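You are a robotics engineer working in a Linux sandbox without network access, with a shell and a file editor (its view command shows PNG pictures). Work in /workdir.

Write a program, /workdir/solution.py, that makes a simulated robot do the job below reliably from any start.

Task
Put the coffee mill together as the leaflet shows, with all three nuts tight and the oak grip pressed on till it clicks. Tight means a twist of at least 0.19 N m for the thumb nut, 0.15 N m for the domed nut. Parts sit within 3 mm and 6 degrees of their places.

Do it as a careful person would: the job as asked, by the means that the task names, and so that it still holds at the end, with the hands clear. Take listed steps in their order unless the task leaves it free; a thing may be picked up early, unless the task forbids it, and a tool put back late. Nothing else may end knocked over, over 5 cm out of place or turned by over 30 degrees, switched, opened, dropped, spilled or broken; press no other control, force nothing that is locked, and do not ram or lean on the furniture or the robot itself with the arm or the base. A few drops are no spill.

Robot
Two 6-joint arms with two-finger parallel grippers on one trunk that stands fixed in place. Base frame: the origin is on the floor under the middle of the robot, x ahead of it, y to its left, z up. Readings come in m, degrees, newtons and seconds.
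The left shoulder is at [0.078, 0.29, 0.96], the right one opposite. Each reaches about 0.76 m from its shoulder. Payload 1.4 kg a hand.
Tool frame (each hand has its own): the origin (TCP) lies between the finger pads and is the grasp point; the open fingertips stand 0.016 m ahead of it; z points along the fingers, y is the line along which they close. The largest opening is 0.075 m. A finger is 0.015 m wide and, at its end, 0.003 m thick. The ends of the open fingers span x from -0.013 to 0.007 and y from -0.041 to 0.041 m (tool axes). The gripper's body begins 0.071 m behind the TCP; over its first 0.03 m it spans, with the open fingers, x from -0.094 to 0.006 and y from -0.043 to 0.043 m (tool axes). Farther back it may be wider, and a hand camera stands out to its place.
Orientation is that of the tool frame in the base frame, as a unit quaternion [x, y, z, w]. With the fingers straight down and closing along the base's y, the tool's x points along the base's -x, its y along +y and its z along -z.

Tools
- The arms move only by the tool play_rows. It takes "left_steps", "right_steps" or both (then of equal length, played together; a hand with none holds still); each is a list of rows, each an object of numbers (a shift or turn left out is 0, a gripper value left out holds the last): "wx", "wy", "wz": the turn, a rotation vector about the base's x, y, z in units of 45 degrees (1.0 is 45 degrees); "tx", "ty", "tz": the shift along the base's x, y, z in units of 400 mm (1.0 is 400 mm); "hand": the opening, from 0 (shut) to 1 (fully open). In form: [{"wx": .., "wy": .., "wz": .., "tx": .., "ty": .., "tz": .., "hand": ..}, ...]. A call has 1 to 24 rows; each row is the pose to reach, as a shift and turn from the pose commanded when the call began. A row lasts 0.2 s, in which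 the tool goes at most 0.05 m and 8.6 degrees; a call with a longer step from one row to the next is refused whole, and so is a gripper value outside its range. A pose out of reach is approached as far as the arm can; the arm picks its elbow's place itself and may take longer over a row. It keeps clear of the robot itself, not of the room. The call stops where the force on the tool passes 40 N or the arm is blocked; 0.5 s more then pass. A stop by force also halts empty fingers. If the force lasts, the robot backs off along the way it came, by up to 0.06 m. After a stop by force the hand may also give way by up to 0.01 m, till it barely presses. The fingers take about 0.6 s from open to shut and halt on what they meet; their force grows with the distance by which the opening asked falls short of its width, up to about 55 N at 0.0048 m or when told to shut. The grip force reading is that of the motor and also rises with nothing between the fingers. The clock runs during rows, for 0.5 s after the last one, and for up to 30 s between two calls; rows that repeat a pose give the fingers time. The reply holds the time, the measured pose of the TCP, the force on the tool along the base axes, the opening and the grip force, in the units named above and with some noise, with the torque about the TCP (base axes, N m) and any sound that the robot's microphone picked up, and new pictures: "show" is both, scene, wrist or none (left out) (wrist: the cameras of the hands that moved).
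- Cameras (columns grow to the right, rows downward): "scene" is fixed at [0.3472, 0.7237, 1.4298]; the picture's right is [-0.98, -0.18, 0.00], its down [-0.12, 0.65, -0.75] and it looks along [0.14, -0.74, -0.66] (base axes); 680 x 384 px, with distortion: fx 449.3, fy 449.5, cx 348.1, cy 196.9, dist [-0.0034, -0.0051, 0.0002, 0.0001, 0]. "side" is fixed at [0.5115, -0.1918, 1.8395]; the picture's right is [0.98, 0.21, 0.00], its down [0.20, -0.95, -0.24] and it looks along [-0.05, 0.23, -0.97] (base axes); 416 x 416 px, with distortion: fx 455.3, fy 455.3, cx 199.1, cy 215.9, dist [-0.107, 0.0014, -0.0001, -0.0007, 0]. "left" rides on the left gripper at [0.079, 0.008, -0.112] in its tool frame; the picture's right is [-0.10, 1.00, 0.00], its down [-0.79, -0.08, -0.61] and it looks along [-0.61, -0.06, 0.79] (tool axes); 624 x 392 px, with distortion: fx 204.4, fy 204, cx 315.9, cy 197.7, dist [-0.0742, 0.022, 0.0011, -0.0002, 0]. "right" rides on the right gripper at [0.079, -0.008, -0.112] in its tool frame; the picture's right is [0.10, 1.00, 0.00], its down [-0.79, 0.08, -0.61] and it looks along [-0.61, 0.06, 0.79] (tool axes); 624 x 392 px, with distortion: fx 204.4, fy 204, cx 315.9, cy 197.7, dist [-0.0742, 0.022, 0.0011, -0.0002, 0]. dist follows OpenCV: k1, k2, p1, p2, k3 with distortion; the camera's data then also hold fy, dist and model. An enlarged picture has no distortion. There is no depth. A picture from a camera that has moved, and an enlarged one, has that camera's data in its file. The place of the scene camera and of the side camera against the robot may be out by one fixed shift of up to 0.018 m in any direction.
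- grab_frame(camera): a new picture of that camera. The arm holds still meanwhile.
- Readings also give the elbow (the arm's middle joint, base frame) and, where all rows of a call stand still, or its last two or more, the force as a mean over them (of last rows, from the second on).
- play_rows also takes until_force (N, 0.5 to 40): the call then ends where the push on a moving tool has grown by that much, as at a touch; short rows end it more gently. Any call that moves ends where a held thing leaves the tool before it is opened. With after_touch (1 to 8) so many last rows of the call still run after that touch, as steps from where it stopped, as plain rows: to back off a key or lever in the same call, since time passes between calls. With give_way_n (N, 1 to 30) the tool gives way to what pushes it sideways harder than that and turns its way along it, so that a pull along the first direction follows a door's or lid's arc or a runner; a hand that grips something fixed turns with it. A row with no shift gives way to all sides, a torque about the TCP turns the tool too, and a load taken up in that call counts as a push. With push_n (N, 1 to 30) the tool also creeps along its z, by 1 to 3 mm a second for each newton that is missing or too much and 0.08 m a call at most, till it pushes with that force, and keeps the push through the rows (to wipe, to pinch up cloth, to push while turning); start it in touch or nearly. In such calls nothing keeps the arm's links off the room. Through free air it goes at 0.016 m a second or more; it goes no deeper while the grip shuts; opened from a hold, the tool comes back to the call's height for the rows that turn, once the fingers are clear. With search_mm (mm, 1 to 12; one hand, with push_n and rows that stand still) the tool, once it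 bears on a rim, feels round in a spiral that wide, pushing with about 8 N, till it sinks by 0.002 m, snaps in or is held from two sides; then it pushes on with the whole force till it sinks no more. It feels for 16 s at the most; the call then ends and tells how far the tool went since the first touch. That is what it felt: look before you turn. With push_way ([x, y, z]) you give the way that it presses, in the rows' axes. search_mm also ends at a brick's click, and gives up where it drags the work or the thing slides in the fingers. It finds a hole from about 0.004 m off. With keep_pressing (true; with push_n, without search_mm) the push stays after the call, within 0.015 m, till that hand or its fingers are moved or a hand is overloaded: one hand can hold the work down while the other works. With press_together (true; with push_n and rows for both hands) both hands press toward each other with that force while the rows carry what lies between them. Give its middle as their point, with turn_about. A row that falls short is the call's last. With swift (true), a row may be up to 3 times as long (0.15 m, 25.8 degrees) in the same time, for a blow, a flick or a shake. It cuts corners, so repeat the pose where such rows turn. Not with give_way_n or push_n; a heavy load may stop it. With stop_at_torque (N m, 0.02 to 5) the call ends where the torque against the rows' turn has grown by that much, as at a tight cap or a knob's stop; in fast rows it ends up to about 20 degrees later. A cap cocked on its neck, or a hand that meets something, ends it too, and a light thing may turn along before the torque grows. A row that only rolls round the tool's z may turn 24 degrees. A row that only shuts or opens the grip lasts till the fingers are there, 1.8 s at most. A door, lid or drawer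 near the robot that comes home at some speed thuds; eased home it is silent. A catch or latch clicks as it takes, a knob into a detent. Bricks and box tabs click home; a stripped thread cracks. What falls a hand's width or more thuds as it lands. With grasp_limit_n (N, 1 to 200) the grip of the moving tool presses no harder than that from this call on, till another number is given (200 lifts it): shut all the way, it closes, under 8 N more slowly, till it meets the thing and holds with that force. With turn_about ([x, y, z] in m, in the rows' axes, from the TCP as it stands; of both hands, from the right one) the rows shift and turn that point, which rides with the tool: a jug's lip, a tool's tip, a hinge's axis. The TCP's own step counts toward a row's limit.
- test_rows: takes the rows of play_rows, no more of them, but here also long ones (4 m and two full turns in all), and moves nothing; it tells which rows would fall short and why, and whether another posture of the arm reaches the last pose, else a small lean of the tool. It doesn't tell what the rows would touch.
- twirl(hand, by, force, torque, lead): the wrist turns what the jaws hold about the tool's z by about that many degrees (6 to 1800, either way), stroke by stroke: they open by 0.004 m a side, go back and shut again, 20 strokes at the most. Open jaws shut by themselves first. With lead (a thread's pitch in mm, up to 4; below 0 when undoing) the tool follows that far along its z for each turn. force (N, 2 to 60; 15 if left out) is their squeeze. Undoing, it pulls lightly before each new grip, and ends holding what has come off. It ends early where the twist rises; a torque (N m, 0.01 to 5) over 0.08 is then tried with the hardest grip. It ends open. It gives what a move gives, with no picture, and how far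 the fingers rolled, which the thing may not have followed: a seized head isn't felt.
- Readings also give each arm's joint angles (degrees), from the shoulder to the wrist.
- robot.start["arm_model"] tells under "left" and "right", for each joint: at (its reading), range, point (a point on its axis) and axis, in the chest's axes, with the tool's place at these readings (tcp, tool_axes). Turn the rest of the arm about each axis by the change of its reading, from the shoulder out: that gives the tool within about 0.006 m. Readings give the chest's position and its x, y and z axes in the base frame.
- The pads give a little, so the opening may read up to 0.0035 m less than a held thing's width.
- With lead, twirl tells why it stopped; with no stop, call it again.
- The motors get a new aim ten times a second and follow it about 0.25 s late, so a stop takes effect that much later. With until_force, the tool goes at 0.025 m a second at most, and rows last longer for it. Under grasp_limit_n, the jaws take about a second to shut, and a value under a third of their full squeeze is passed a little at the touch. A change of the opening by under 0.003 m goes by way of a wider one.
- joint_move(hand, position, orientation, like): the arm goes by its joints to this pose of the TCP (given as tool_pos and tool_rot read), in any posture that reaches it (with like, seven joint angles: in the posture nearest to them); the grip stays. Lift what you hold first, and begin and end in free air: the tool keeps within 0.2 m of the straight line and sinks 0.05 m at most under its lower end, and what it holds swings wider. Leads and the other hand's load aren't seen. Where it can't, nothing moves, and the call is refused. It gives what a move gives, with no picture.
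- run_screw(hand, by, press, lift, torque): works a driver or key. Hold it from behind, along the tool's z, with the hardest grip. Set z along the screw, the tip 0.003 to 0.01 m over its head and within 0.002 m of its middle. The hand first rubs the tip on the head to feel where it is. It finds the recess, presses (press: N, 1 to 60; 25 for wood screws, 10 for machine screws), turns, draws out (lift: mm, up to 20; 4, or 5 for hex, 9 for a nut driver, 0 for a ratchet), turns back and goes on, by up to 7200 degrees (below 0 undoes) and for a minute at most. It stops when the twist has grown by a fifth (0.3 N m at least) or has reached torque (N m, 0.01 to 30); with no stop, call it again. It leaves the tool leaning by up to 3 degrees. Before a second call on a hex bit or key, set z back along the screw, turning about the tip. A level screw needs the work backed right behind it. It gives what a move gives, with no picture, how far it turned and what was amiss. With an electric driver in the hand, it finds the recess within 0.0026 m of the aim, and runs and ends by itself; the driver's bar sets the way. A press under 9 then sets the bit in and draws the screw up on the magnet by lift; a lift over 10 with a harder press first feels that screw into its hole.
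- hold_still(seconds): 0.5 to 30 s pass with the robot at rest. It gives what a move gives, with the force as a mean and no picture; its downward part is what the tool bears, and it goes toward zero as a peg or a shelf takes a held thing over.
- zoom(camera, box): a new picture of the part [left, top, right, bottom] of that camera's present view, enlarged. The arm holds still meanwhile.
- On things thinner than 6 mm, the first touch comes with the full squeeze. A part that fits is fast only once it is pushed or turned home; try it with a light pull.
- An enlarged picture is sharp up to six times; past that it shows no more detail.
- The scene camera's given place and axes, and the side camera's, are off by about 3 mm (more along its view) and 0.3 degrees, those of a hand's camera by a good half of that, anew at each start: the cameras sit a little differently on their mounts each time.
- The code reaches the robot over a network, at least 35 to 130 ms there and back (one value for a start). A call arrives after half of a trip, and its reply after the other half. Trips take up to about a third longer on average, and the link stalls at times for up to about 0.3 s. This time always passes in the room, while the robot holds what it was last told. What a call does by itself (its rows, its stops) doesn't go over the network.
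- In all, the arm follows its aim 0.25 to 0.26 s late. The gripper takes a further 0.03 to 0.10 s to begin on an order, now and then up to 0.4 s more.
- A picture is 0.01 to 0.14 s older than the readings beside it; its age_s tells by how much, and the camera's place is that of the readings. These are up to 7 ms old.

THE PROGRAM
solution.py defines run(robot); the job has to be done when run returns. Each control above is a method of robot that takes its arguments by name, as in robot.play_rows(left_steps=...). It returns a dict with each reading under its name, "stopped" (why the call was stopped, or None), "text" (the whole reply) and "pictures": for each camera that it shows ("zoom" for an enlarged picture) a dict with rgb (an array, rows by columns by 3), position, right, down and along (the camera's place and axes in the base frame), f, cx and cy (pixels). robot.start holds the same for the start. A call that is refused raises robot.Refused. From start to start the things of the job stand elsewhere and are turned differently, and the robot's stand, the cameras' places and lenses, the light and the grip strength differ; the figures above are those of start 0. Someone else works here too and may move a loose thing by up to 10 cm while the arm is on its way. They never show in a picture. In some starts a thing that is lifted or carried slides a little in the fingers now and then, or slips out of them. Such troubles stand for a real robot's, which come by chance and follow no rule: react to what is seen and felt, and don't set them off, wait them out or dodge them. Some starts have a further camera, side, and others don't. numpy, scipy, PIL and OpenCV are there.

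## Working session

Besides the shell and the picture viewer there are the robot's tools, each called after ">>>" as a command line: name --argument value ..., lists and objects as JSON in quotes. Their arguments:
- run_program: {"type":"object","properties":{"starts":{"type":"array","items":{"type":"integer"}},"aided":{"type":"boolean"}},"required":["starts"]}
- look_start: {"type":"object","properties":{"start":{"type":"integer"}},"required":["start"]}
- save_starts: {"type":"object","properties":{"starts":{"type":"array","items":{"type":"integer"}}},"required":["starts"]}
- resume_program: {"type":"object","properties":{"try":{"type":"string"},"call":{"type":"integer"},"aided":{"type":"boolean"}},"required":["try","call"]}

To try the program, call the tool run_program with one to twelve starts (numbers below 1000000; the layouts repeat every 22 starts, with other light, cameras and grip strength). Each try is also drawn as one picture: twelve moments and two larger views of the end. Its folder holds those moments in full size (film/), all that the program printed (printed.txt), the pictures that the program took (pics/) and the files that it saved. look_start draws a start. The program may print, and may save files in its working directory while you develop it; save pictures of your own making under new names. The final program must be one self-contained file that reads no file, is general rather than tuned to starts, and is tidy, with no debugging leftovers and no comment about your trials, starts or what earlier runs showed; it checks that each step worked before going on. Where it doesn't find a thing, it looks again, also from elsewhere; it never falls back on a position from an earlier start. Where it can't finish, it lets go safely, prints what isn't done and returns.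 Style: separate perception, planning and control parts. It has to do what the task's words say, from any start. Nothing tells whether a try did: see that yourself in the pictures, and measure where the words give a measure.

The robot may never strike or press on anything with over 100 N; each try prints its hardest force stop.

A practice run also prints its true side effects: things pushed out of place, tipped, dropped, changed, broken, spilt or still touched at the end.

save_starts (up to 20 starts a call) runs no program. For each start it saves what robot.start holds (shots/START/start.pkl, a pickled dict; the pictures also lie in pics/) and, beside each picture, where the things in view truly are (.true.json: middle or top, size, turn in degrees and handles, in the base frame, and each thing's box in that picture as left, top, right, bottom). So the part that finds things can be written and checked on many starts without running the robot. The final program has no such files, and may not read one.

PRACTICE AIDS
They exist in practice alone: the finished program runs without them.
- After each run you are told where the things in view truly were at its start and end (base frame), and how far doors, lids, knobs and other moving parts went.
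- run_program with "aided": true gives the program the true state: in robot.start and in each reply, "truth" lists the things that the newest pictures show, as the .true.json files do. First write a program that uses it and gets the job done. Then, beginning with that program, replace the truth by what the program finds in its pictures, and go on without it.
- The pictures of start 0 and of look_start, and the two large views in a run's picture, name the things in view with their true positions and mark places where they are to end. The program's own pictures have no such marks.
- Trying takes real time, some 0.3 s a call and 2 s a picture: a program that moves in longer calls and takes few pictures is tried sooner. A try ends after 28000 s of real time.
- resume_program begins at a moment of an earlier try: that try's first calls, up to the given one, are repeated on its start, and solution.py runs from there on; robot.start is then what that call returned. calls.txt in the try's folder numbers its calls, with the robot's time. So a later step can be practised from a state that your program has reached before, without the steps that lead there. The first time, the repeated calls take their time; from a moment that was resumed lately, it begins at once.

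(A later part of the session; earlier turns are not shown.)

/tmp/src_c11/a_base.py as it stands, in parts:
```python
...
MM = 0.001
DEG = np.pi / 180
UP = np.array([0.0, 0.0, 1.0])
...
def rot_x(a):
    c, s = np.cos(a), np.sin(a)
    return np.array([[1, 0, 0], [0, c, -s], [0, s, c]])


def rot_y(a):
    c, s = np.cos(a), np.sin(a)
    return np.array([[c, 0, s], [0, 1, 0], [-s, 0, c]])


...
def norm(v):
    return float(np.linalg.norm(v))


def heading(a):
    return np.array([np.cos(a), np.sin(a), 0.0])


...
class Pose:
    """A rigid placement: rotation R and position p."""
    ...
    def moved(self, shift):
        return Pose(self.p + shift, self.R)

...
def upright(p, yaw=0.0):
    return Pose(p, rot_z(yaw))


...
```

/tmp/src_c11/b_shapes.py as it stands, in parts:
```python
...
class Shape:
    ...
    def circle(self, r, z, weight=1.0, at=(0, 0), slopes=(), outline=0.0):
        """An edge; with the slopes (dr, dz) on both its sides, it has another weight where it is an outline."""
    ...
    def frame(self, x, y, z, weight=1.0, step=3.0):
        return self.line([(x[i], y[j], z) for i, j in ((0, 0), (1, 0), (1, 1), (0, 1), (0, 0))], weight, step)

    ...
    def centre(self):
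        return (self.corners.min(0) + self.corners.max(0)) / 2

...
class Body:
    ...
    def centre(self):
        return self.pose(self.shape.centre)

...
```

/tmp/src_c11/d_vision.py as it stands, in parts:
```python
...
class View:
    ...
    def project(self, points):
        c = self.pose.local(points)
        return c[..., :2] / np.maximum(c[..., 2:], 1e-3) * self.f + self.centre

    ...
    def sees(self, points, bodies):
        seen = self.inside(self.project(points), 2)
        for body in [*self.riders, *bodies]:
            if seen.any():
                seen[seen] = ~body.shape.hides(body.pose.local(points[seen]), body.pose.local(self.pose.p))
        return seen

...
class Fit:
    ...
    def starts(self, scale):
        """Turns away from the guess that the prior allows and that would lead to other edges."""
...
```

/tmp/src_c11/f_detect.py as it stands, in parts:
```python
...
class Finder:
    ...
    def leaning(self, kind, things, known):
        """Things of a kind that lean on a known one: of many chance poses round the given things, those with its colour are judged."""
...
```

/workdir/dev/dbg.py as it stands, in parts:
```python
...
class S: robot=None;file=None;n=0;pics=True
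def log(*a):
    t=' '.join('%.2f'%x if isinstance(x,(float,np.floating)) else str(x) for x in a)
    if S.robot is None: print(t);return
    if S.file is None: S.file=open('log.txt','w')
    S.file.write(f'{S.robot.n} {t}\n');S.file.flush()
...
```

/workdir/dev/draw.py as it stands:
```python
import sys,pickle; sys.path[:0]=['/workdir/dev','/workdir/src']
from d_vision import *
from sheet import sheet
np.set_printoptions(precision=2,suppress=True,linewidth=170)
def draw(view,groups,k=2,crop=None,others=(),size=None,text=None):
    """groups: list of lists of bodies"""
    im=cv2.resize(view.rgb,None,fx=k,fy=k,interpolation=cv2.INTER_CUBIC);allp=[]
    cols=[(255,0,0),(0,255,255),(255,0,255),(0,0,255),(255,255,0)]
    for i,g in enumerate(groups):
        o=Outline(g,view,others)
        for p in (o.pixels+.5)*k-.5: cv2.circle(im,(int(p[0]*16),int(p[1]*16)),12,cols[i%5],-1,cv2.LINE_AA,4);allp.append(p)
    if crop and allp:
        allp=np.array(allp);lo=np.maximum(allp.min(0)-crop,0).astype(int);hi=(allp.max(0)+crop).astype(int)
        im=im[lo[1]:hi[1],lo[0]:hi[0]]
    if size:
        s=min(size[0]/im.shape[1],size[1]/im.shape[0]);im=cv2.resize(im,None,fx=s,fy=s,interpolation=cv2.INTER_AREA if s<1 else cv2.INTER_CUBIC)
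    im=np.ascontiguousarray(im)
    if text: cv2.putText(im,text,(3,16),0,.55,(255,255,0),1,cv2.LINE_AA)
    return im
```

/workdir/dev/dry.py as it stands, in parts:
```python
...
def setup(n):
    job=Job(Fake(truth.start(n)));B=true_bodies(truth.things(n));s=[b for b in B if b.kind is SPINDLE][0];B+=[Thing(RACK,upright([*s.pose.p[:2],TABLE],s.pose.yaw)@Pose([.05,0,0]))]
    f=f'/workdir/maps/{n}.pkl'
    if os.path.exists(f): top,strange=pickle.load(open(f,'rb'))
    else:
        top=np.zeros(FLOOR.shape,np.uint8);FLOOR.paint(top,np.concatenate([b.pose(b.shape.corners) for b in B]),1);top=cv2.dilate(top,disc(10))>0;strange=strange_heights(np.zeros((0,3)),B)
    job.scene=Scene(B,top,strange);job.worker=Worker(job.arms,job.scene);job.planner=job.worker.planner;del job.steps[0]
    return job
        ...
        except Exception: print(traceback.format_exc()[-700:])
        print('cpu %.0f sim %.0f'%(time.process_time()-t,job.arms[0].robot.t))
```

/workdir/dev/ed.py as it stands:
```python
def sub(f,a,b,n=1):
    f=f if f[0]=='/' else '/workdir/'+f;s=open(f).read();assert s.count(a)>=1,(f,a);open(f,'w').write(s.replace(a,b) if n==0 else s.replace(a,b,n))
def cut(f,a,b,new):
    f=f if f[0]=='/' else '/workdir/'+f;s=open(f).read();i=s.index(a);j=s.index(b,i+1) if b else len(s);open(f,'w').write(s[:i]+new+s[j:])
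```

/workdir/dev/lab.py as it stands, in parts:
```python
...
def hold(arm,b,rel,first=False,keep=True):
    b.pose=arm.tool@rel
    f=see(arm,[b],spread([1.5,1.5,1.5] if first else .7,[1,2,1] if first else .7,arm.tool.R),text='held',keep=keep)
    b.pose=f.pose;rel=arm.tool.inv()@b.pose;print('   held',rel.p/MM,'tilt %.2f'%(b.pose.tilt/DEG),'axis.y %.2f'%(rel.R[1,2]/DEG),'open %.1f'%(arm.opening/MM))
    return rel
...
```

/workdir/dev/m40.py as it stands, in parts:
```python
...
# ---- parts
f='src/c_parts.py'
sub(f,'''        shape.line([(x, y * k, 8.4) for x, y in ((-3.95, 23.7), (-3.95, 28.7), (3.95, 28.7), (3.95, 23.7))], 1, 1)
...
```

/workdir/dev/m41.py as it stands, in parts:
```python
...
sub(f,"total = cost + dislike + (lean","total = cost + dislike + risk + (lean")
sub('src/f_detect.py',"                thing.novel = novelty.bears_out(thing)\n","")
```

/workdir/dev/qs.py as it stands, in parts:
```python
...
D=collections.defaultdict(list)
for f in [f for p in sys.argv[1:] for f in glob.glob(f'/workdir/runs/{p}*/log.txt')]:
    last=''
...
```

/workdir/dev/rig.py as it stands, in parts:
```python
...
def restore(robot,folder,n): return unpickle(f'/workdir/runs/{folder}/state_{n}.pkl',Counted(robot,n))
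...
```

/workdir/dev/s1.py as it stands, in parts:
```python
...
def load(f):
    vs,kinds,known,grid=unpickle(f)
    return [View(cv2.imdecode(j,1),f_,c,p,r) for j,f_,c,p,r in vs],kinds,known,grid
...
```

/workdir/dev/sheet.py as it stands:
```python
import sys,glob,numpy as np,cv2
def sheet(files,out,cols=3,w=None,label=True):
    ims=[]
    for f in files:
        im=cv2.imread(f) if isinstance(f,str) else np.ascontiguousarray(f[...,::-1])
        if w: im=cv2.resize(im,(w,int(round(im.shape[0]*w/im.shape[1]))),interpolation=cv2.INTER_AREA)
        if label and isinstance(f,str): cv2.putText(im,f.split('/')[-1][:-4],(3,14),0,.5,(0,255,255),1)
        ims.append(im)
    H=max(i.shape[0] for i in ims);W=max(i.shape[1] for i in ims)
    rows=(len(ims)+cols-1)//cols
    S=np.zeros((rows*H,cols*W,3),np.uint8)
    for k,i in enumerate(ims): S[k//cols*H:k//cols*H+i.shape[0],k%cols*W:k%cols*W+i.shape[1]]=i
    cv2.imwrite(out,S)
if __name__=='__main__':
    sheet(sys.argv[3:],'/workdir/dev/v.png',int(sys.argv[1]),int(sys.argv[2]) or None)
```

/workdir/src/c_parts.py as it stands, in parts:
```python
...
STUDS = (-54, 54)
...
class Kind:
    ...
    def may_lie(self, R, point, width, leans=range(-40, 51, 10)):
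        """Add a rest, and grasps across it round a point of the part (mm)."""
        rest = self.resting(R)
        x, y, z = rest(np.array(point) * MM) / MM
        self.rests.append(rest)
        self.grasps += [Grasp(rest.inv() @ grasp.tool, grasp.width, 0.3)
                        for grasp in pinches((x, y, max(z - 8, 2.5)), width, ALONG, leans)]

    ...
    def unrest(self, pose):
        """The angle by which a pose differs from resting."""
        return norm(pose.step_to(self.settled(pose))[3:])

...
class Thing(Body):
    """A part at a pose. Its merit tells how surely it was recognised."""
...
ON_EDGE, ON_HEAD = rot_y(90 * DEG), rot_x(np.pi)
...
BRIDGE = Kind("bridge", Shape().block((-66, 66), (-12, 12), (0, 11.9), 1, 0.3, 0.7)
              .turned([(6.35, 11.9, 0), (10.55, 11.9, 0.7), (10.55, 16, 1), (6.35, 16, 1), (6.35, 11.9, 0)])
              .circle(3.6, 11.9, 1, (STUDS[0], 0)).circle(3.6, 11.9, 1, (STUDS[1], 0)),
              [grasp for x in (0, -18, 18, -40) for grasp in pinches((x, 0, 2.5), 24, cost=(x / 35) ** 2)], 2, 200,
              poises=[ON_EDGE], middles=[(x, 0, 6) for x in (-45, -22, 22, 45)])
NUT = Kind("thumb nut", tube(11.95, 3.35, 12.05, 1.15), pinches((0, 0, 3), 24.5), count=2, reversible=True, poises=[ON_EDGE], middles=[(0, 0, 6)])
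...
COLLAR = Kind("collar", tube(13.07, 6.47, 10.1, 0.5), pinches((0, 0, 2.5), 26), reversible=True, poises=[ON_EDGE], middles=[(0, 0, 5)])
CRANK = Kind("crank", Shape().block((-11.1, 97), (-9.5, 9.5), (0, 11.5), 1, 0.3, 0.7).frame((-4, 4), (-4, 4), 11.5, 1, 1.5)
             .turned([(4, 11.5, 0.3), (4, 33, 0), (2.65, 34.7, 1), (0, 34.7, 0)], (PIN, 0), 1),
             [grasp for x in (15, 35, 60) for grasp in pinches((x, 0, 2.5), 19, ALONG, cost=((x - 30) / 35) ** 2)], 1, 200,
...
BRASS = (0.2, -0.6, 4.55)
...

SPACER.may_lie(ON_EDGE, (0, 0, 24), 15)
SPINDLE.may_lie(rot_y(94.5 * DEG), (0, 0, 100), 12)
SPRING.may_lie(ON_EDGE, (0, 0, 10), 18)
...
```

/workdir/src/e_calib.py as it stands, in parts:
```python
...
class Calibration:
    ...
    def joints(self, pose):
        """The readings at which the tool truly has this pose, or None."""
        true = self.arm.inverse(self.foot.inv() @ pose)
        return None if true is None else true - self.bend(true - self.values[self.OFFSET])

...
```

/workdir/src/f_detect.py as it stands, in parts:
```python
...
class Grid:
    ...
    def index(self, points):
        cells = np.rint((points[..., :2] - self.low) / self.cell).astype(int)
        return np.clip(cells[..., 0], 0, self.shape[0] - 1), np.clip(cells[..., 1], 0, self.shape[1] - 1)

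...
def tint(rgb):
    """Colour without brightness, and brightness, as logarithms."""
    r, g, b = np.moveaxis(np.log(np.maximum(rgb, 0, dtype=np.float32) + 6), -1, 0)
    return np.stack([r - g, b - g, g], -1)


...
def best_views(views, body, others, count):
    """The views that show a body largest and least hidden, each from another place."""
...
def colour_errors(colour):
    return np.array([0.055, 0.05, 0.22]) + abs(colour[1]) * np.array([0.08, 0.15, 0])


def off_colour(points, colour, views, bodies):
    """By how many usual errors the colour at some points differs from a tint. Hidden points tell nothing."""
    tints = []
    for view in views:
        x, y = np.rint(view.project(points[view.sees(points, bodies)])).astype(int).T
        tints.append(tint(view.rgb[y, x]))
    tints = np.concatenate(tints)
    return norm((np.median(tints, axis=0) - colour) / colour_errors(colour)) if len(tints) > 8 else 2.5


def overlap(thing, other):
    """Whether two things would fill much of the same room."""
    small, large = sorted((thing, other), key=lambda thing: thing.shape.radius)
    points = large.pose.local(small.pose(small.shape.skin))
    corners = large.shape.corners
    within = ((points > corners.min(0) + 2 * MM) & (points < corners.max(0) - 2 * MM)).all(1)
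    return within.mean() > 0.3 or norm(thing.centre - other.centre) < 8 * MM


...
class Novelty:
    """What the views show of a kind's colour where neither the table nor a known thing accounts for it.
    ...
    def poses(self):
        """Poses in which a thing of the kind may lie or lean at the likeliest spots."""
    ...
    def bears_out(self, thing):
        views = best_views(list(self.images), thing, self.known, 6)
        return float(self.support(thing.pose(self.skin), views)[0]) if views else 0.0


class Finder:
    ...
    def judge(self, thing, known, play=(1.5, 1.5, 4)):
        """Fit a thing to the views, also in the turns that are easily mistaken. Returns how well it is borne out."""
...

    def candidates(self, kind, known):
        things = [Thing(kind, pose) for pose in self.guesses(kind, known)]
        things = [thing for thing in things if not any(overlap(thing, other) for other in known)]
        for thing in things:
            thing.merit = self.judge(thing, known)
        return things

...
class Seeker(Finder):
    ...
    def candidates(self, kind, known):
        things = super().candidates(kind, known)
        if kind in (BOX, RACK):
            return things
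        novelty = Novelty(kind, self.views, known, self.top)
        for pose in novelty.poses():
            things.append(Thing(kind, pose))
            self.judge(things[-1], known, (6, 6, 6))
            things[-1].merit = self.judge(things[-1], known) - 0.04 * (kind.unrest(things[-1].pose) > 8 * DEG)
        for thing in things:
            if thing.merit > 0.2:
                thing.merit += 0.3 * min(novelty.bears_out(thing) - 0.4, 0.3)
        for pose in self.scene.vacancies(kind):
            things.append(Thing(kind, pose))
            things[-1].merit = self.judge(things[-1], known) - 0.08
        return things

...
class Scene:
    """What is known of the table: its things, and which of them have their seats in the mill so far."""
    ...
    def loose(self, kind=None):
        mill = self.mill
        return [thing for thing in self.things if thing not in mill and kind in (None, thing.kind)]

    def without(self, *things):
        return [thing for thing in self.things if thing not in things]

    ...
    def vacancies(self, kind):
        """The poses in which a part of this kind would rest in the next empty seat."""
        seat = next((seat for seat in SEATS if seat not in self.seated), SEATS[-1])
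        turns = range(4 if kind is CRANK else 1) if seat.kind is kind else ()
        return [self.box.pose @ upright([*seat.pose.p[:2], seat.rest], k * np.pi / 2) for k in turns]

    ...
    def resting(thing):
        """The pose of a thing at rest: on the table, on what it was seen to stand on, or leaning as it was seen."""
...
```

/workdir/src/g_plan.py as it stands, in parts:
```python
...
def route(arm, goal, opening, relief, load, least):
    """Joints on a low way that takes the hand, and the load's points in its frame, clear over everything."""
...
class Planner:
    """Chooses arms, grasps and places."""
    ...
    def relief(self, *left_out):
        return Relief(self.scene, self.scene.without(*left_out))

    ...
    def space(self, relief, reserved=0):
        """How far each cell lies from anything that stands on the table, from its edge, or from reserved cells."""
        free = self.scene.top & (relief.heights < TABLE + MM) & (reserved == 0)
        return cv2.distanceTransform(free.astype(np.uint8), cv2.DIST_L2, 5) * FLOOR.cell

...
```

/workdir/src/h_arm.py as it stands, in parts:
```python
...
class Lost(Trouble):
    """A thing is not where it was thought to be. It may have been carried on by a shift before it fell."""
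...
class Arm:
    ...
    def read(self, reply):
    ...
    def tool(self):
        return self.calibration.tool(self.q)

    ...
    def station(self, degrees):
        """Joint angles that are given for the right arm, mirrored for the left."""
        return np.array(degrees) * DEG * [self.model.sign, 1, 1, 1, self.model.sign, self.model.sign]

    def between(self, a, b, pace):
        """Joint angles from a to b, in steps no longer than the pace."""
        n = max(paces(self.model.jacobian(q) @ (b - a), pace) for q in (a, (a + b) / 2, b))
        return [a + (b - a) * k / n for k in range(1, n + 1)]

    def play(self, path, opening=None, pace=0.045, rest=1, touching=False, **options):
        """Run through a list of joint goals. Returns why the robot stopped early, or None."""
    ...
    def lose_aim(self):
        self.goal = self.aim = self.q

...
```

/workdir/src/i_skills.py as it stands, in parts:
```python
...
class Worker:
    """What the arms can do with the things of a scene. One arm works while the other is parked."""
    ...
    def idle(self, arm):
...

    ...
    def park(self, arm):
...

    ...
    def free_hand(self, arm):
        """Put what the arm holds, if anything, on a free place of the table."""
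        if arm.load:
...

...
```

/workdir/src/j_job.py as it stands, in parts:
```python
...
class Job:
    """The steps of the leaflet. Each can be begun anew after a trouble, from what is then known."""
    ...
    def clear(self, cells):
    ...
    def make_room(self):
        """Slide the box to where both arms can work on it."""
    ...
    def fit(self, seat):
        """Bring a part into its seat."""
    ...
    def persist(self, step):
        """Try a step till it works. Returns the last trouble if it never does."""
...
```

```bash
cd /workdir; cat dev/s2.py dev/s3.py | head -40; dev/py s1.py 037_start57/search_400.pkl 037_start57/search_422.pkl
```

```text
"""s2.py n r run/search.pkl x y z ...: crops of the best views round a point"""
from s1 import *
n,r=int(sys.argv[1]),float(sys.argv[2]);a=sys.argv[3:];fs=[]
while a:
    f,p,a=a[0],np.array(a[1:4],float),a[4:]
    views,kinds,known,grid=load('/workdir/runs/'+f)
    for v in best_views(views,Body(NUT.shape,Pose(p)),known,n):
        h=int(r*v.scale(p));x,y=v.project(p).astype(int)
        im=np.pad(v.rgb[...,::-1],((h,h),(h,h),(0,0)))[y:y+2*h,x:x+2*h];fs.append(f'/tmp/s{len(fs)}.png');cv2.imwrite(fs[-1],cv2.resize(im,(300,300),interpolation=cv2.INTER_CUBIC))
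sheet(fs,'/workdir/dev/v.png',5,300,False)
from s1 import *
fs=[]
for f in sys.argv[1:]:
    f,k=f.split(':');views,kinds,known,grid=load('/workdir/runs/'+f)
    fs.append(f'/tmp/s{len(fs)}.png');cv2.imwrite(fs[-1],views[int(k)].rgb[...,::-1])
sheet(fs,'/workdir/dev/v.png',3,520,False)
   novel [0.47 0.08 0.75] [(0.39, 0), (0.56, 56), (0.42, 180), (0.54, 106), (0.04, 90), (0.56, 56), (0.53, 90), (0.55, 107)]
   novel [0.46 0.14 0.75] [(0.41, 0), (0.54, 109), (0.44, 180), (0.54, 123), (-0.06, 90), (0.57, 110), (0.51, 90), (0.56, 64)]
   novel [0.13 0.36 0.75] [(0.64, 0), (0.99, 66), (0.72, 180), (0.99, 111), (0.39, 90), (0.99, 110), (0.74, 90), (0.98, 70)]
037_start57/search_400.pkl 12 ['bridge'] [('bridge', array([0.47, 0.1 , 0.75]), np.float64(0.66), 0, 151)] cpu 5.4
   novel [0.47 0.08 0.75] [(0.48, 0), (0.61, 65), (0.52, 180), (0.57, 122), (-0.16, 90), (0.56, 111), (0.59, 90), (0.61, 69)]
   novel [0.46 0.12 0.75] [(0.48, 0), (0.64, 62), (0.51, 180), (0.6, 102), (-0.09, 90), (0.63, 71), (0.61, 90), (0.65, 66)]
   novel [0.13 0.35 0.76] [(0.22, 0), (0.49, 67), (0.26, 180), (0.49, 117), (0.15, 90), (0.49, 103), (0.29, 90), (0.49, 116)]
037_start57/search_422.pkl 27 ['bridge'] [('bridge', array([0.46, 0.09, 0.75]), np.float64(0.47), 0, 19)] cpu 8.4
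```

View /workdir/dev/v.png

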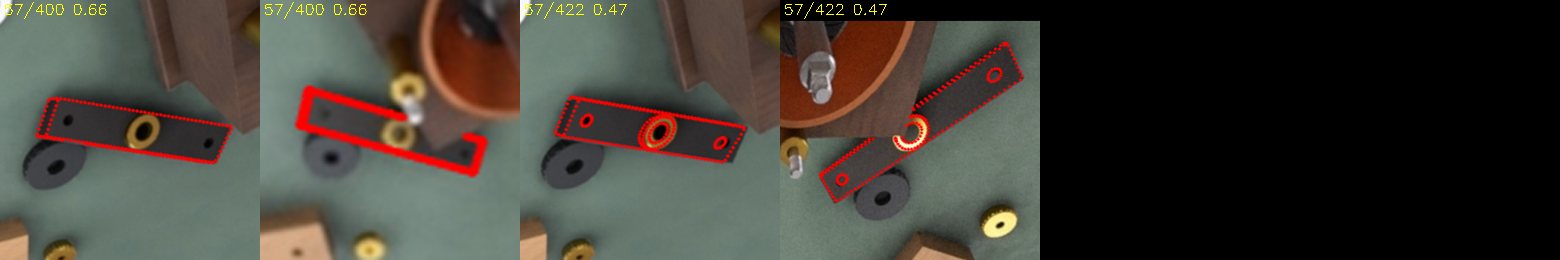

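```bash
cd /workdir/dev; cat > m42.py <<'EOF'
from ed import *
f='src/f_detect.py'
cut(f,"        novelty = Novelty(kind, self.views, known, self.top)\n","        for pose in self.scene.vacancies(kind):",'''        novelty = Novelty(kind, self.views, known, self.top)
        things += [self.leaning(kind, pose, known) for pose in novelty.poses()]
        if len(kind.middles) and len(kind.likes) == kind.turns:
            flip = Pose(2 * kind.middles[0] * UP, ON_HEAD)
            things += [self.leaning(kind, thing.pose @ flip, known) for thing in sorted(things, key=lambda thing: -thing.merit)[:3]]
        for thing in things:
            if thing.merit > 0.2:
                thing.merit += 0.3 * min(novelty.bears_out(thing) - 0.4, 0.3) - 0.4 * self.wrong_side(thing, known)
''')
sub(f,'''    def candidates(self, kind, known):
        things = super().candidates(kind, known)
''','''    def leaning(self, kind, pose, known):
        thing = Thing(kind, pose)
        self.judge(thing, known, (6, 6, 6))
        thing.merit = self.judge(thing, known) - 0.04 * (kind.unrest(thing.pose) > 8 * DEG)
        return thing

    def wrong_side(self, thing, known):
        """How much speaks against the side that a bridge is thought to show: only its top has a brass bush."""
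        if thing.kind is not BRIDGE:
            return 0.0
        views = best_views(self.views, thing, known, 4)
        top, under = (seen_tints(thing.pose(BUSH + z * MM * UP), views, [thing, *known])[:, 1] < BRASS[1] / 3 for z in (16.2, -0.2))
        return max(np.mean(np.r_[~top, under, 0]) - 0.3, 0)

    def candidates(self, kind, known):
        things = super().candidates(kind, known)
''')
cut(f,"def off_colour(","def overlap(",'''def seen_tints(points, views, bodies):
    tints = [np.zeros((0, 3))]
    for view in views:
        x, y = np.rint(view.project(points[view.sees(points, bodies)])).astype(int).T
        tints.append(tint(view.rgb[y, x]))
    return np.concatenate(tints)


def off_colour(points, colour, views, bodies):
    """By how many usual errors the colour at some points differs from a tint. Hidden points tell nothing."""
    tints = seen_tints(points, views, bodies)
    return norm((np.median(tints, axis=0) - colour) / colour_errors(colour)) if len(tints) > 8 else 2.5


''')
f='src/c_parts.py'
sub(f,"\nSPACER.may_lie(","BUSH = np.array([8.6 * heading(a) for a in np.arange(0, 360, 20) * DEG]) * MM\n\nSPACER.may_lie(")
sub(f,'''              .circle(3.6, 11.9, 1, (STUDS[0], 0)).circle(3.6, 11.9, 1, (STUDS[1], 0)),
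''','''              .circle(3.6, 11.9, 1, (STUDS[0], 0)).circle(3.6, 11.9, 1, (STUDS[1], 0))
              .circle(3.6, 0, 1, (STUDS[0], 0)).circle(3.6, 0, 1, (STUDS[1], 0)).circle(6.35, 0),
''')
sub(f,'''.frame((-4, 4), (-4, 4), 11.5, 1, 1.5)
''','''
             .frame((-4, 4), (-4, 4), 11.5, 1, 1.5).frame((-4, 4), (-4, 4), 0, 1, 1.5)
''')
EOF
python m42.py; cd ..; sed -n 1,125p src/b_shapes.py; dev/py s1.py 037_start57/search_400.pkl 037_start57/search_422.pkl | grep -v novel
```

```text
from a_base import *


# ======================================================================================
# Shapes
# ======================================================================================

class Shape:
    """A rigid thing in its own frame, built in mm from turned and flat-sided solids.

    Its edges carry a weight that tells how surely they show in a picture."""

    def __init__(self):
        self.bands = np.zeros((0, 7))
        self.edges = np.zeros((0, 7))
        self.brows = np.zeros((0, 14))
        self.hulls = []
        self.solids = []
        self.limbs = []

    def circle(self, r, z, weight=1.0, at=(0, 0), slopes=(), outline=0.0):
        """An edge; with the slopes (dr, dz) on both its sides, it has another weight where it is an outline."""
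        a = np.linspace(0, 2 * np.pi, int(max(16, 3 * r)), endpoint=False)
        points = np.c_[at[0] + r * np.cos(a), at[1] + r * np.sin(a), np.full(len(a), z)] * MM
        edge = np.c_[points, -np.sin(a), np.cos(a), 0 * a, np.full(len(a), weight)]
        if outline > weight:
            normals = [np.c_[dz * np.cos(a), dz * np.sin(a), 0 * a - dr] for dr, dz in slopes]
            self.brows = np.r_[self.brows, np.c_[edge, np.hstack(normals), 0 * a + outline]]
        else:
            self.edges = np.r_[self.edges, edge]
        return self

    def line(self, corners, weight=1.0, step=3.0):
        corners = np.array(corners, float)
        for a, b in zip(corners, corners[1:]):
            n = int(max(3, norm(b - a) / step))
            points = (a + np.outer((np.arange(n) + 0.5) / n, b - a)) * MM
            self.edges = np.r_[self.edges, np.c_[points, np.tile([*unit(b - a), weight], (n, 1))]]
        return self

    def frame(self, x, y, z, weight=1.0, step=3.0):
        return self.line([(x[i], y[j], z) for i, j in ((0, 0), (1, 0), (1, 1), (0, 1), (0, 0))], weight, step)

    def turned(self, profile, at=(0, 0), outline=0.5):
        """A solid of revolution: (r, z, edge weight) from the bottom, up the outside and back in."""
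        for (r0, z0, _), (r1, z1, _) in zip(profile, profile[1:]):
            band = np.array([*at, r0, z0, r1, z1 + 0.01 * (z1 == z0)]) * MM
            self.bands = np.r_[self.bands, [[*band, outline * (z1 - z0 > 1.5)]]]
        for i, (r, z, weight) in enumerate(profile):
            if 0 < i < len(profile) - 1 and profile[i - 1][1] < z <= profile[i + 1][1] and r > 4:
                self.circle(r, z, weight, at, np.diff(np.array(profile[i - 1:i + 2])[:, :2], axis=0), outline)
            elif weight:
                self.circle(r, z, weight, at)
        a = np.linspace(0, 2 * np.pi, 24, endpoint=False)
        self.solids.append(MM * np.concatenate(
            [np.c_[at[0] + r * np.cos(a), at[1] + r * np.sin(a), 0 * a + z] for r, z, _ in profile]))
        return self

    def hull(self, corners):
        corners = np.array(corners, float) * MM
        self.hulls.append(np.unique(np.round(ConvexHull(corners).equations, 7), axis=0))
        self.solids.append(corners)
        return self

    def block(self, x, y, z, top=0.0, sides=0.0, bottom=0.0):
        self.hull([(a, b, c) for a in x for b in y for c in z])
        for height, weight in ((z[1], top), (z[0], bottom)):
            if weight:
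                self.frame(x, y, height, weight)
        if sides:
            for a in x:
                for b in y:
                    self.line([(a, b, z[0]), (a, b, z[1])], sides)
        return self

    def attach(self, shape, pose):
        self.limbs.append((shape, pose))
        self.solids += [pose(solid) for solid in shape.solids]
        return self

    @cached_property
    def corners(self):
        return np.concatenate(self.solids)

    @cached_property
    def centre(self):
        return (self.corners.min(0) + self.corners.max(0)) / 2

    @cached_property
    def radius(self):
        return float(np.linalg.norm(self.corners - self.centre, axis=1).max())

    @cached_property
    def skin(self):
        """Points over the surface of the solids, a few millimetres apart."""
        points = []
        for solid in self.solids:
            for a, b, c in solid[ConvexHull(solid).simplices]:
                n = int(max(norm(b - a), norm(c - a), norm(c - b)) / (3 * MM)) + 1
                i, j = np.triu_indices(n + 1)
                points.append(a + np.outer(i / n, b - a) + np.outer((n - j) / n, c - a))
        points = np.concatenate(points)
        kept = np.unique(np.floor(points / (5 * MM)).astype(int), axis=0, return_index=True)[1]
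        return np.concatenate([points[kept]] + [s[ConvexHull(s).vertices] for s in self.solids if len(s) < 20])

    def contour(self, eye):
        """The edges, with the outlines that the turned solids show to an eye."""
        sight = eye - self.brows[:, :3]
        grazed = (sight * self.brows[:, 7:10]).sum(1) * (sight * self.brows[:, 10:13]).sum(1) < 0
        brows = np.c_[self.brows[:, :6], np.where(grazed, self.brows[:, 13], self.brows[:, 6])]
        found = [self.edges, brows[brows[:, 6] > 0]]
        found += [Body(shape, pose).contour(eye) for shape, pose in self.limbs]
        for x, y, r0, z0, r1, z1, weight in self.bands[self.bands[:, 6] > 0]:
            away = np.hypot(eye[0] - x, eye[1] - y)
            cos = (r0 + (r1 - r0) / (z1 - z0) * (eye[2] - z0)) / max(away, 1e-6)
            if abs(cos) > 0.95:
                continue
            n = int(max(2, (z1 - z0) / (2.5 * MM)))
            for side in (-1, 1):
                out = heading(np.arctan2(eye[1] - y, eye[0] - x) + side * np.arccos(cos))
                a, b = [x, y, z0] + r0 * out, [x, y, z1] + r1 * out
                points = a + np.outer((np.arange(n) + 0.5) / n, b - a)
                found.append(np.c_[points, np.tile([*unit(b - a), weight], (n, 1))])
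        return np.concatenate(found)

037_start57/search_400.pkl 12 ['bridge'] [('bridge', array([0.46, 0.1 , 0.75]), np.float64(0.65), 0, 25)] cpu 5.7
037_start57/search_422.pkl 27 ['bridge'] [('bridge', array([0.46, 0.09, 0.75]), np.float64(0.47), 0, 19)] cpu 9.3
```

```bash
cd /workdir; for d in runs/03[3-7]_*; do grep -H -A2 "SLIPPED" $d/log.txt | grep -v "^--" | sed 's#runs/##; s#/log.txt##' | cut -c1-190; done | head -90; cat dev/dbg.py
```

```text
036_start29:678   SLIPPED: t989 short [  60.7 -100.6   -0.     0.7   -2.2  -18.7] F [ 0.  0. -1.] open 0.0 stopped in row 11 (right hand): the held thing left the tool; the commanded pose is
036_start29-678 TROUBLE the spring is not where it was 
036_start29-678 CHECKPOINT 678 done 11 cpu 155 wall 1795
036_start31:93   SLIPPED: t112 short [ 2.3 -0.4  3.7 -0.2  0.3 -0.1] F [-0.  0.  0.] open 0.0  
036_start31-93 TROUBLE the drawer is not where it was 
036_start31-93 CHECKPOINT 93 done 1 cpu 98 wall 518
036_start33:335   SLIPPED: t455 short [-113.3  137.9   57.    -0.3   -0.2   12.5] F [ 1.  0. -0.] open 0.0 stopped in row 8 (right hand): the held thing left the tool; the commanded pose is 
036_start33-335 TROUBLE the spacer is not where it was 
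036_start33-335 CHECKPOINT 335 done 5 cpu 150 wall 943
037_start46:832   SLIPPED: t1174 short [-0.9 -0.4  1.4  0.1  0.4  0. ] F [ 1. -0. -0.] open 0.0  
037_start46-832 TROUBLE the crank is not where it was 
037_start46-832 CHECKPOINT 832 done 14 cpu 148 wall 2941
037_start49:233   SLIPPED: t328 short [ 93.8 -62.2 -86.7   2.4   1.1 -99. ] F [ 0.  0. -0.] open 0.0 stopped in row 9 (left hand): the held thing left the tool; the commanded pose is now the
037_start49-233 TROUBLE the drawer is not where it was 
037_start49-233 CHECKPOINT 233 done 2 cpu 137 wall 1181
037_start57:356   SLIPPED: t506 short [ 2.9 -2.9  2.8 -0.6 -0.7 -0.1] F [ 1. -0. -0.] open 0.0  
037_start57-356 TROUBLE the bridge is not where it was 
037_start57-356 CHECKPOINT 356 done 8 cpu 114 wall 1489
037_start57:383   SLIPPED: t547 short [-11.1   7.  -23.1  -0.1   3.6   0. ] F [ 0.  1. -0.] open 0.0 stopped in row 12 (left hand): the held thing left the tool; the commanded pose is now th
037_start57-383 TROUBLE the bridge is not where it was 
037_start57-383 CHECKPOINT 383 done 8 cpu 121 wall 1565
037_start62:93   SLIPPED: t110 short [ 4.4  1.3  4.1 -0.  -0.7  0.1] F [1. 1. 0.] open 0.0  
037_start62-93 TROUBLE the drawer is not where it was 
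037_start62-93 CHECKPOINT 93 done 1 cpu 85 wall 705
037_start62:154   SLIPPED: t192 short [-1.7 -0.9 -0.3  0.2 -0.3  0.4] F [ 0.  1. -0.] open 0.0 stopped in row 7 (left hand): the held thing left the tool; the commanded pose is now the measu
037_start62-154 TROUBLE the thumb nut is not where it was 
037_start62-154 CHECKPOINT 154 done 1 cpu 102 wall 873
037_start62:285   SLIPPED: t383 short [-145.9  -55.7  -94.7   -4.1    4.7  -53.3] F [-2.  0. -1.] open 13.0 stopped in row 14 (left hand): the held thing left the tool; the commanded pose is
037_start62-285 TROUBLE the ring burr is not where it was 
037_start62-285 CHECKPOINT 285 done 3 cpu 128 wall 1237
037_start62:360   SLIPPED: t468 short [ -55.5  -11.  -106.7   -0.9    0.   -15. ] F [ 0. -0.  1.] open 10.7 stopped in row 18 (left hand): the held thing left the tool; the commanded pose is
037_start62-360 TROUBLE the ring burr is not where it was 
037_start62-360 CHECKPOINT 360 done 3 cpu 135 wall 1404
037_start65:205   SLIPPED: t288 short [-33.5  18.  -49.7  -0.5   0.1   7.8] F [-0. -1. -0.] open 0.0 stopped in row 19 (right hand): the held thing left the tool; the commanded pose is now t
037_start65-205 TROUBLE the spindle is not where it was 
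037_start65-205 CHECKPOINT 205 done 4 cpu 104 wall 1082
"""debug hooks, injected as builtins (their call lines are stripped from the final program)"""
import os;os.environ['OPENBLAS_NUM_THREADS']='1'
import builtins,pickle,time,sys,numpy as np,cv2
np.set_printoptions(precision=2,suppress=True,linewidth=170)
class S: robot=None;file=None;n=0;pics=True
def log(*a):
    t=' '.join('%.2f'%x if isinstance(x,(float,np.floating)) else str(x) for x in a)
    if S.robot is None: print(t);return
    if S.file is None: S.file=open('log.txt','w')
    S.file.write(f'{S.robot.n} {t}\n');S.file.flush()
def trace(view,fit,text):
    from draw import draw
    from a_base import MM,DEG
    d=fit.guess.step_to(fit.pose)/np.repeat([MM,DEG],3)
    log(f'  see {text} q{fit.quality:.2f} n{fit.shown:.0f} d',np.round(d,1))
    if S.robot is not None and S.pics:
        os.makedirs('t',exist_ok=True);S.n+=1
        import rig
        with open(f't/{S.robot.n:04d}_{S.n%10}.pkl','wb') as f: rig.P(f).dump((cv2.imencode('.png',view.rgb)[1],view.f,view.centre,view.pose,view.riders,fit))
        cv2.imwrite(f't/{S.robot.n:04d}_{S.n%10}.jpg',draw(view,[fit.bodies],1,others=fit.others,text=f'{S.robot.n} {text} {fit.quality:.2f}')[...,::-1])
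def status(arm,text=''):
    from a_base import MM,DEG
    r=arm.reply;x=[l for l in r['text'].split('\n') if 'sound' in l.lower() or 'heard' in l.lower()]
    log(f'  {text}: t{r["t"]:.0f} short',np.round(arm.tool.step_to(arm.wanted)/np.repeat([MM,DEG],3),1),'F',np.round(arm.force),'open %.1f'%(arm.opening/MM),r['stopped'] or '',x or '')
builtins.log=log;builtins.trace=trace;builtins.status=status;builtins.checkpoint=lambda *a:None
```

```bash
cd /workdir; ls runs/037_start*/state_8*.pkl | tr '\n' ' '; python - <<'EOF'
import json,glob
f=sorted(glob.glob('/workdir/shots/0/pics/*.true.json')+glob.glob('/workdir/shots/0/*.true.json'))[0];d=json.load(open(f));print(str(d)[:900])
EOF
cat > dev/drop.py <<'EOF'
"""drop test: carry a part toward its seat, let it fall, and see whether it gets back into a hand fit for seating"""
from rig import *
import rig,glob
class Done(BaseException): pass
ORDER=[RING,SPACER,BRIDGE,SPRING,GRIP,HOPPER,NUT,SPINDLE,CRANK,DOME,WHEEL,DRAWER,COLLAR]
TRUE={}
def spy():
    old=Arm.call
    def call(s,name,**kw):
        r=old(s,name,**kw)
        if r.get('truth'):
            t=r['truth'];t=t.get('things',t) if isinstance(t,dict) else t
            for x in t: TRUE[x.get('name')]=(s.robot.n,{k:v for k,v in x.items() if k not in('name','box','boxes')})
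        return r
    Arm.call=call
def drops(robot,run,starts,minutes,order=ORDER,salt=0,each=4):
    n=int(os.getcwd().split('start')[-1]);rig.LIMIT[:]=[99,minutes*60];rng=np.random.default_rng(n+1000*salt)
    folder=os.path.basename(glob.glob(f'/workdir/runs/{run}_start{n}')[0])
    job=restore(robot,folder,min(int(f.split('_')[-1][:-4]) for f in glob.glob(f'/workdir/runs/{folder}/state_*.pkl')));dbg.S.robot.n=0
    try: spy()
    except Exception: pass
    scene,worker,planner=job.scene,job.worker,job.planner;Job.ATTEMPTS=7;state={}
    def insert(s,move,seat=SEATS[0]):
        arm,thing=move.arm,move.thing
        if state['dropped']:
            log('RESULT',thing.kind.name,'ok',dbg.S.robot.n-state['dropped']);s.free_hand(arm);raise Done
        place=scene.box.pose.inv()@move.end
        over=Planner.DRAWER_OUT.moved([0,0,.03]) if seat.kind is DRAWER else Pose([*place.p[:2],seat.over+.014],place.R)
        s.park(s.idle(arm))
        path=route(arm,arm.calibration.joints(scene.box.pose@over@arm.hold.inv()),arm.opening,planner.relief(thing),arm.hold(thing.shape.skin),.03)
        path=[q for a,b in zip([arm.q]+path,path) for q in arm.between(a,b,.02)];k=int(len(path)*rng.uniform(.05,.75))+1
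        arm.play(path[:k:2]);before=thing.pose.p;state['dropped']=dbg.S.robot.n
        log('DROP',thing.kind.name,'at',thing.pose.p,'k',k,len(path))
        arm.load=None;arm.play(path[k:k+3],arm.opening+.012);arm.play([]);arm.lose_aim()
        raise Lost(thing,(arm.tool@arm.hold).p-before)
    _search=Job.search
    def search(s,kinds,way,rounds=3):
        _search(s,kinds,way,rounds)
        for name,v in TRUE.items():
            if name and kinds[0].name.split()[-1] in name: log('  TRUE',name,v)
    Job.search=search
    try:
        for arm in job.arms:
            arm.read(robot.start);arm.lose_aim();arm.play([arm.station(PARK)],Arm.WIDEST)
        log('ROOM',job.persist(job.make_room));planner.reserved[:]=0
        Worker.insert=insert;Worker.slide_drawer=insert;_loose=Scene.loose
        first=starts.index(n)*each
        for i in range(first,first+len(order)):
            kind=order[i%len(order)];seat=next(s for s in SEATS if s.kind is kind);state['dropped']=0
            twins=sorted(scene.loose(kind),key=lambda t:t.centre[0])[1:]
            Scene.loose=lambda s,k=None:[t for t in _loose(s,k) if k is None or t not in twins]
            log('CASE',kind.name)
            try:
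                trouble=job.persist(partial(job.fit,seat));log('RESULT',kind.name,'FAIL' if trouble else 'seated',trouble,dbg.S.robot.n-state['dropped'])
                for arm in job.arms: job.persist(partial(worker.free_hand,arm))
            except Done: pass
            Scene.loose=_loose
    except KeyboardInterrupt: pass
    except Exception:
        t=traceback.format_exc();log(t);print(t.strip().split("\n")[-1])
EOF
cat > solution.py <<'EOF'
import sys; sys.path[:0]=['/workdir/dev','/workdir/src']
from drop import *
def run(robot): drops(robot,'037',[45,46,47,49,50,52,56,57,59,62,64,65],50,each=1)
EOF
cd dev; ./py -c "import drop" 2>&1 | tail -3; cat py
```

```text
runs/037_start45/state_824.pkl runs/037_start45/state_84.pkl runs/037_start45/state_852.pkl runs/037_start45/state_862.pkl runs/037_start45/state_872.pkl runs/037_start45/state_882.pkl runs/037_start46/state_824.pkl runs/037_start46/state_832.pkl runs/037_start46/state_84.pkl runs/037_start46/state_879.pkl runs/037_start47/state_832.pkl runs/037_start47/state_84.pkl runs/037_start47/state_865.pkl runs/037_start47/state_87.pkl runs/037_start49/state_84.pkl runs/037_start50/state_817.pkl runs/037_start50/state_84.pkl runs/037_start50/state_851.pkl runs/037_start50/state_87.pkl runs/037_start50/state_878.pkl runs/037_start52/state_84.pkl runs/037_start52/state_87.pkl runs/037_start56/state_84.pkl runs/037_start57/state_84.pkl runs/037_start59/state_820.pkl runs/037_start59/state_830.pkl runs/037_start59/state_84.pkl runs/037_start62/state_84.pkl runs/037_start62/state_869.pkl runs/037_start64/state_808.pkl runs/037_start64/state_84.pkl runs/037_start64/state_849.pkl runs/037_start64/state_859.pkl runs/037_start64/state_87.pkl runs/037_start64/state_870.pkl runs/037_start64/state_881.pkl runs/037_start65/state_84.pkl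 {'time_s': 0.0, 'things': [{'name': 'mill box', 'centre': [0.532, 0.122, 0.816], 'size': [0.148, 0.152, 0.153], 'yaw': -94.0, 'tilt': 0, 'foot_top_z': [0.74, 0.893], 'box': [279, 175, 348, 257]}, {'name': 'grounds drawer', 'centre': [0.43, 0.301, 0.763], 'size': [0.1, 0.146, 0.046], 'yaw': -89.0, 'tilt': 0, 'foot_top_z': [0.74, 0.786], 'box': [373, 127, 436, 196]}, {'name': 'ring burr', 'centre': [0.348, 0.128, 0.75], 'size': [0.048, 0.058, 0.02], 'yaw': 162.0, 'tilt': 0, 'foot_top_z': [0.74, 0.76], 'box': [293, 114, 325, 142]}, {'name': 'burr spindle', 'centre': [0.637, -0.083, 0.82], 'size': [0.029, 0.028, 0.145], 'yaw': -84.0, 'tilt': 0, 'foot_top_z': [0.747, 0.892]}, {'name': 'copper hopper', 'centre': [0.642, 0.331, 0.76], 'size': [0.086, 0.084, 0.041], 'yaw': -80.0, 'tilt': 0, 'foot_top_z': [0.74, 0.781]}, {'name': 'iron bridge', 'centre': [0.546, -0.095, 0.748], 'size': [0.132, 0.
#!/bin/bash
cd /workdir/dev; PYTHONPATH=/workdir/dev:/workdir/src:$PYTHONPATH python "$@"
```

```bash
cd /workdir; cat > dev/o1.py <<'EOF'
"""dry test of turning things over"""
from dry import *
n=int(sys.argv[1]);rng=np.random.default_rng(n)
RX=rot_x(np.pi/2)
CASES=[(RING,ON_HEAD),(RING,ON_EDGE),(BRIDGE,ON_HEAD),(BRIDGE,RX),(CRANK,ON_HEAD@rot_y(15*DEG)),(CRANK,ON_HEAD@rot_y(-13*DEG)),(CRANK,RX),(HOPPER,ON_HEAD),(HOPPER,rot_y(71*DEG)),(HOPPER,rot_y(109*DEG)),(NUT,ON_EDGE),(WHEEL,ON_EDGE),(COLLAR,ON_EDGE),(GRIP,ON_HEAD),(GRIP,ON_EDGE),(DOME,ON_EDGE),(DOME,ON_HEAD),(SPRING,ON_EDGE),(SPINDLE,SPINDLE.rests[1].R),(DRAWER,ON_EDGE),(DRAWER,ON_HEAD)]
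log0=builtins.log;builtins.log=lambda *a:None
job=setup(n);job.make_room();job.planner.reserved[:]=0;scene=job.scene;builtins.log=lambda *a:moves.append('%s %s l%.0f t%.0f'%(a[3][0],a[4],a[8],a[10])) if a[0]=='SHIFT' else None
class Done(BaseException): pass
def insert(s,move,seat=None): move.arm.load=None;raise Done
Worker.insert=Worker.slide_drawer=insert
for kind,R in CASES:
    if len(sys.argv)>2 and kind.name.split()[-1] not in sys.argv[2:]: continue
    thing,*twins=scene.loose(kind);old=thing.pose;scene.things=scene.without(*twins);moves=[];space=job.planner.space(job.planner.relief(thing))
    for _ in range(999):
        pose=upright([rng.uniform(.3,.56),rng.uniform(-.15,.45),TABLE],rng.uniform(0,7))@kind.resting(R)
        if space[FLOOR.index(pose(kind.shape.skin))].min()>.008: break
    thing.pose=pose;t=time.process_time()
    try: job.fit(next(s for s in SEATS if s.kind is kind))
    except Done: res='ok'
    except Trouble as e: res='FAIL %s'%e
    print(kind.name,round(pose.tilt/DEG),pose.p[:2],res,moves,'cpu %.0f'%(time.process_time()-t),flush=True)
    thing.pose=old;scene.things+=twins;job.planner.shunned.clear()
    for a in job.arms: a.load=None
EOF
(timeout 550 dev/py o1.py 1 > /tmp/a.txt 2>&1 & timeout 550 dev/py o1.py 13 > /tmp/b.txt 2>&1; wait); cat /tmp/a.txt /tmp/b.txt | cut -c1-230
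```

```text
Traceback (most recent call last):
  File "/workdir/dev/o1.py", line 18, in <module>
    try: job.fit(next(s for s in SEATS if s.kind is kind))
         ~~~~~~~^^^^^^^^^^^^^^^^^^^^^^^^^^^^^^^^^^^^^^^^^^
  File "/workdir/src/j_job.py", line 178, in fit
    worker.shift(move)
    ~~~~~~~~~~~~^^^^^^
  File "/workdir/src/i_skills.py", line 209, in shift
    log('SHIFT', move.thing.kind.name, move.cost, move.arm.side, 'rake' * (move.grasp.width == 0), move.start.p, move.end.p,
                                                                 ~~~~~~~^~~~~~~~~~~~~~~~~~~~~~~~~
TypeError: can't multiply sequence by non-int of type 'numpy.bool'
Traceback (most recent call last):
  File "/workdir/dev/o1.py", line 18, in <module>
    try: job.fit(next(s for s in SEATS if s.kind is kind))
         ~~~~~~~^^^^^^^^^^^^^^^^^^^^^^^^^^^^^^^^^^^^^^^^^^
  File "/workdir/src/j_job.py", line 178, in fit
    worker.shift(move)
    ~~~~~~~~~~~~^^^^^^
  File "/workdir/src/i_skills.py", line 209, in shift
    log('SHIFT', move.thing.kind.name, move.cost, move.arm.side, 'rake' * (move.grasp.width == 0), move.start.p, move.end.p,
                                                                 ~~~~~~~^~~~~~~~~~~~~~~~~~~~~~~~~
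TypeError: can't multiply sequence by non-int of type 'numpy.bool'
```

```bash
cd /workdir; sed -i "s/'rake' \* (move.grasp.width == 0)/'rake' * int(move.grasp.width == 0)/" src/i_skills.py; sed -i 's/^FAULTS = .*/FAULTS = (Trouble, ArithmeticError, AttributeError, LookupError, StopIteration, TypeError, ValueError, cv2.error)/' src/a_base.py; (timeout 550 dev/py o1.py 1 > /tmp/a.txt 2>&1 & timeout 550 dev/py o1.py 13 > /tmp/b.txt 2>&1; wait); cat /tmp/a.txt /tmp/b.txt | cut -c1-230
```

```text
/workdir/src/j_job.py:180: RuntimeWarning: invalid value encountered in arccos
  log('MOVE', seat.kind.name, move.cost, move.arm.side, move.start.p, 'lean', np.arccos(-(move.end @ move.grasp.tool).R[2, 2]) / DEG)
ring burr 180 [0.55 0.04] ok ['l  l50 t90', 'l  l40 t0'] cpu 3
ring burr 90 [0.52 0.1 ] ok ['l  l20 t90', 'l  l40 t0'] cpu 3
bridge 180 [ 0.42 -0.07] ok ['l  l40 t90', 'l  l0 t90'] cpu 3
bridge 90 [0.55 0.28] ok ['l  l50 t90'] cpu 1
crank 165 [0.46 0.21] ok ['r rake l46 t165', 'l  l0 t90', 'r  l50 t0'] cpu 8
crank 167 [0.56 0.38] ok ['l  l40 t90', 'l  l0 t90'] cpu 5
crank 90 [0.57 0.13] ok ['l  l50 t90', 'r  l40 t0'] cpu 3
hopper 180 [0.51 0.38] ok ['l  l55 t84'] cpu 2
hopper 71 [0.51 0.24] ok [] cpu 0
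hopper 109 [0.51 0.24] ok ['l  l0 t0', 'l  l56 t84'] cpu 2
ring burr 180 [ 0.46 -0.15] ok ['r  l40 t90', 'l  l0 t90', 'l  l40 t0'] cpu 8
ring burr 90 [0.31 0.12] ok ['l  l0 t90', 'l  l40 t0'] cpu 7
bridge 180 [0.31 0.07] ok ['r  l40 t90'] cpu 2
bridge 90 [0.47 0.35] ok ['l  l40 t90'] cpu 1
crank 165 [ 0.29 -0.  ] ok ['r  l40 t90'] cpu 2
crank 167 [0.55 0.28] ok ['l  l20 t90'] cpu 2
crank 90 [ 0.34 -0.02] FAIL the crank is out of reach [] cpu 1
hopper 180 [0.49 0.34] ok ['l  l50 t84'] cpu 3
hopper 71 [0.39 0.46] ok [] cpu 0
hopper 109 [0.32 0.34] ok ['l  l0 t0', 'l rake l30 t109', 'l rake l30 t84'] cpu 6
thumb nut 90 [0.3  0.13] ok ['l  l0 t90'] cpu 13
grind wheel 90 [0.55 0.33] FAIL the grind wheel is out of reach ['l  l20 t90', 'l  l15 t90', 'l  l15 t90', 'l  l15 t90', 'l  l15 t90', 'l  l15 t90', 'l  l15 t90', 'l  l15 t90', 'l  l15 t90', 'l  l15 t90', 'l  l15 t90', 'l  l15 t90
collar 90 [0.36 0.29] FAIL the collar is out of reach ['l  l25 t90', 'l  l0 t90', 'l  l0 t90', 'l  l0 t90', 'l  l0 t90', 'l  l0 t90', 'l  l0 t90', 'l  l0 t90', 'l  l0 t90', 'l  l0 t90', 'l  l0 t90', 'l  l0 t90'] cpu 133
oak grip 180 [ 0.42 -0.13] ok ['r  l40 t90'] cpu 5
oak grip 90 [0.44 0.32] ok ['l  l20 t90'] cpu 5
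domed nut 90 [0.32 0.12] ok ['l  l20 t90'] cpu 14
domed nut 180 [0.41 0.39] FAIL the domed nut is out of reach ['l  l50 t90', 'l  l30 t90', 'l  l30 t90', 'l  l30 t90', 'l  l30 t90', 'l  l30 t90', 'l  l30 t90', 'l  l30 t90', 'l  l30 t90', 'l  l30 t90', 'l  l30 t90', 'l  l30 t90'] 
spring 90 [ 0.46 -0.11] ok ['r  l50 t0'] cpu 16
spindle 94 [ 0.49 -0.01] ok ['r  l10 t94'] cpu 2
drawer 90 [0.42 0.36] FAIL the drawer is out of reach [] cpu 1
drawer 180 [0.27 0.41] FAIL the drawer is out of reach [] cpu 1
```

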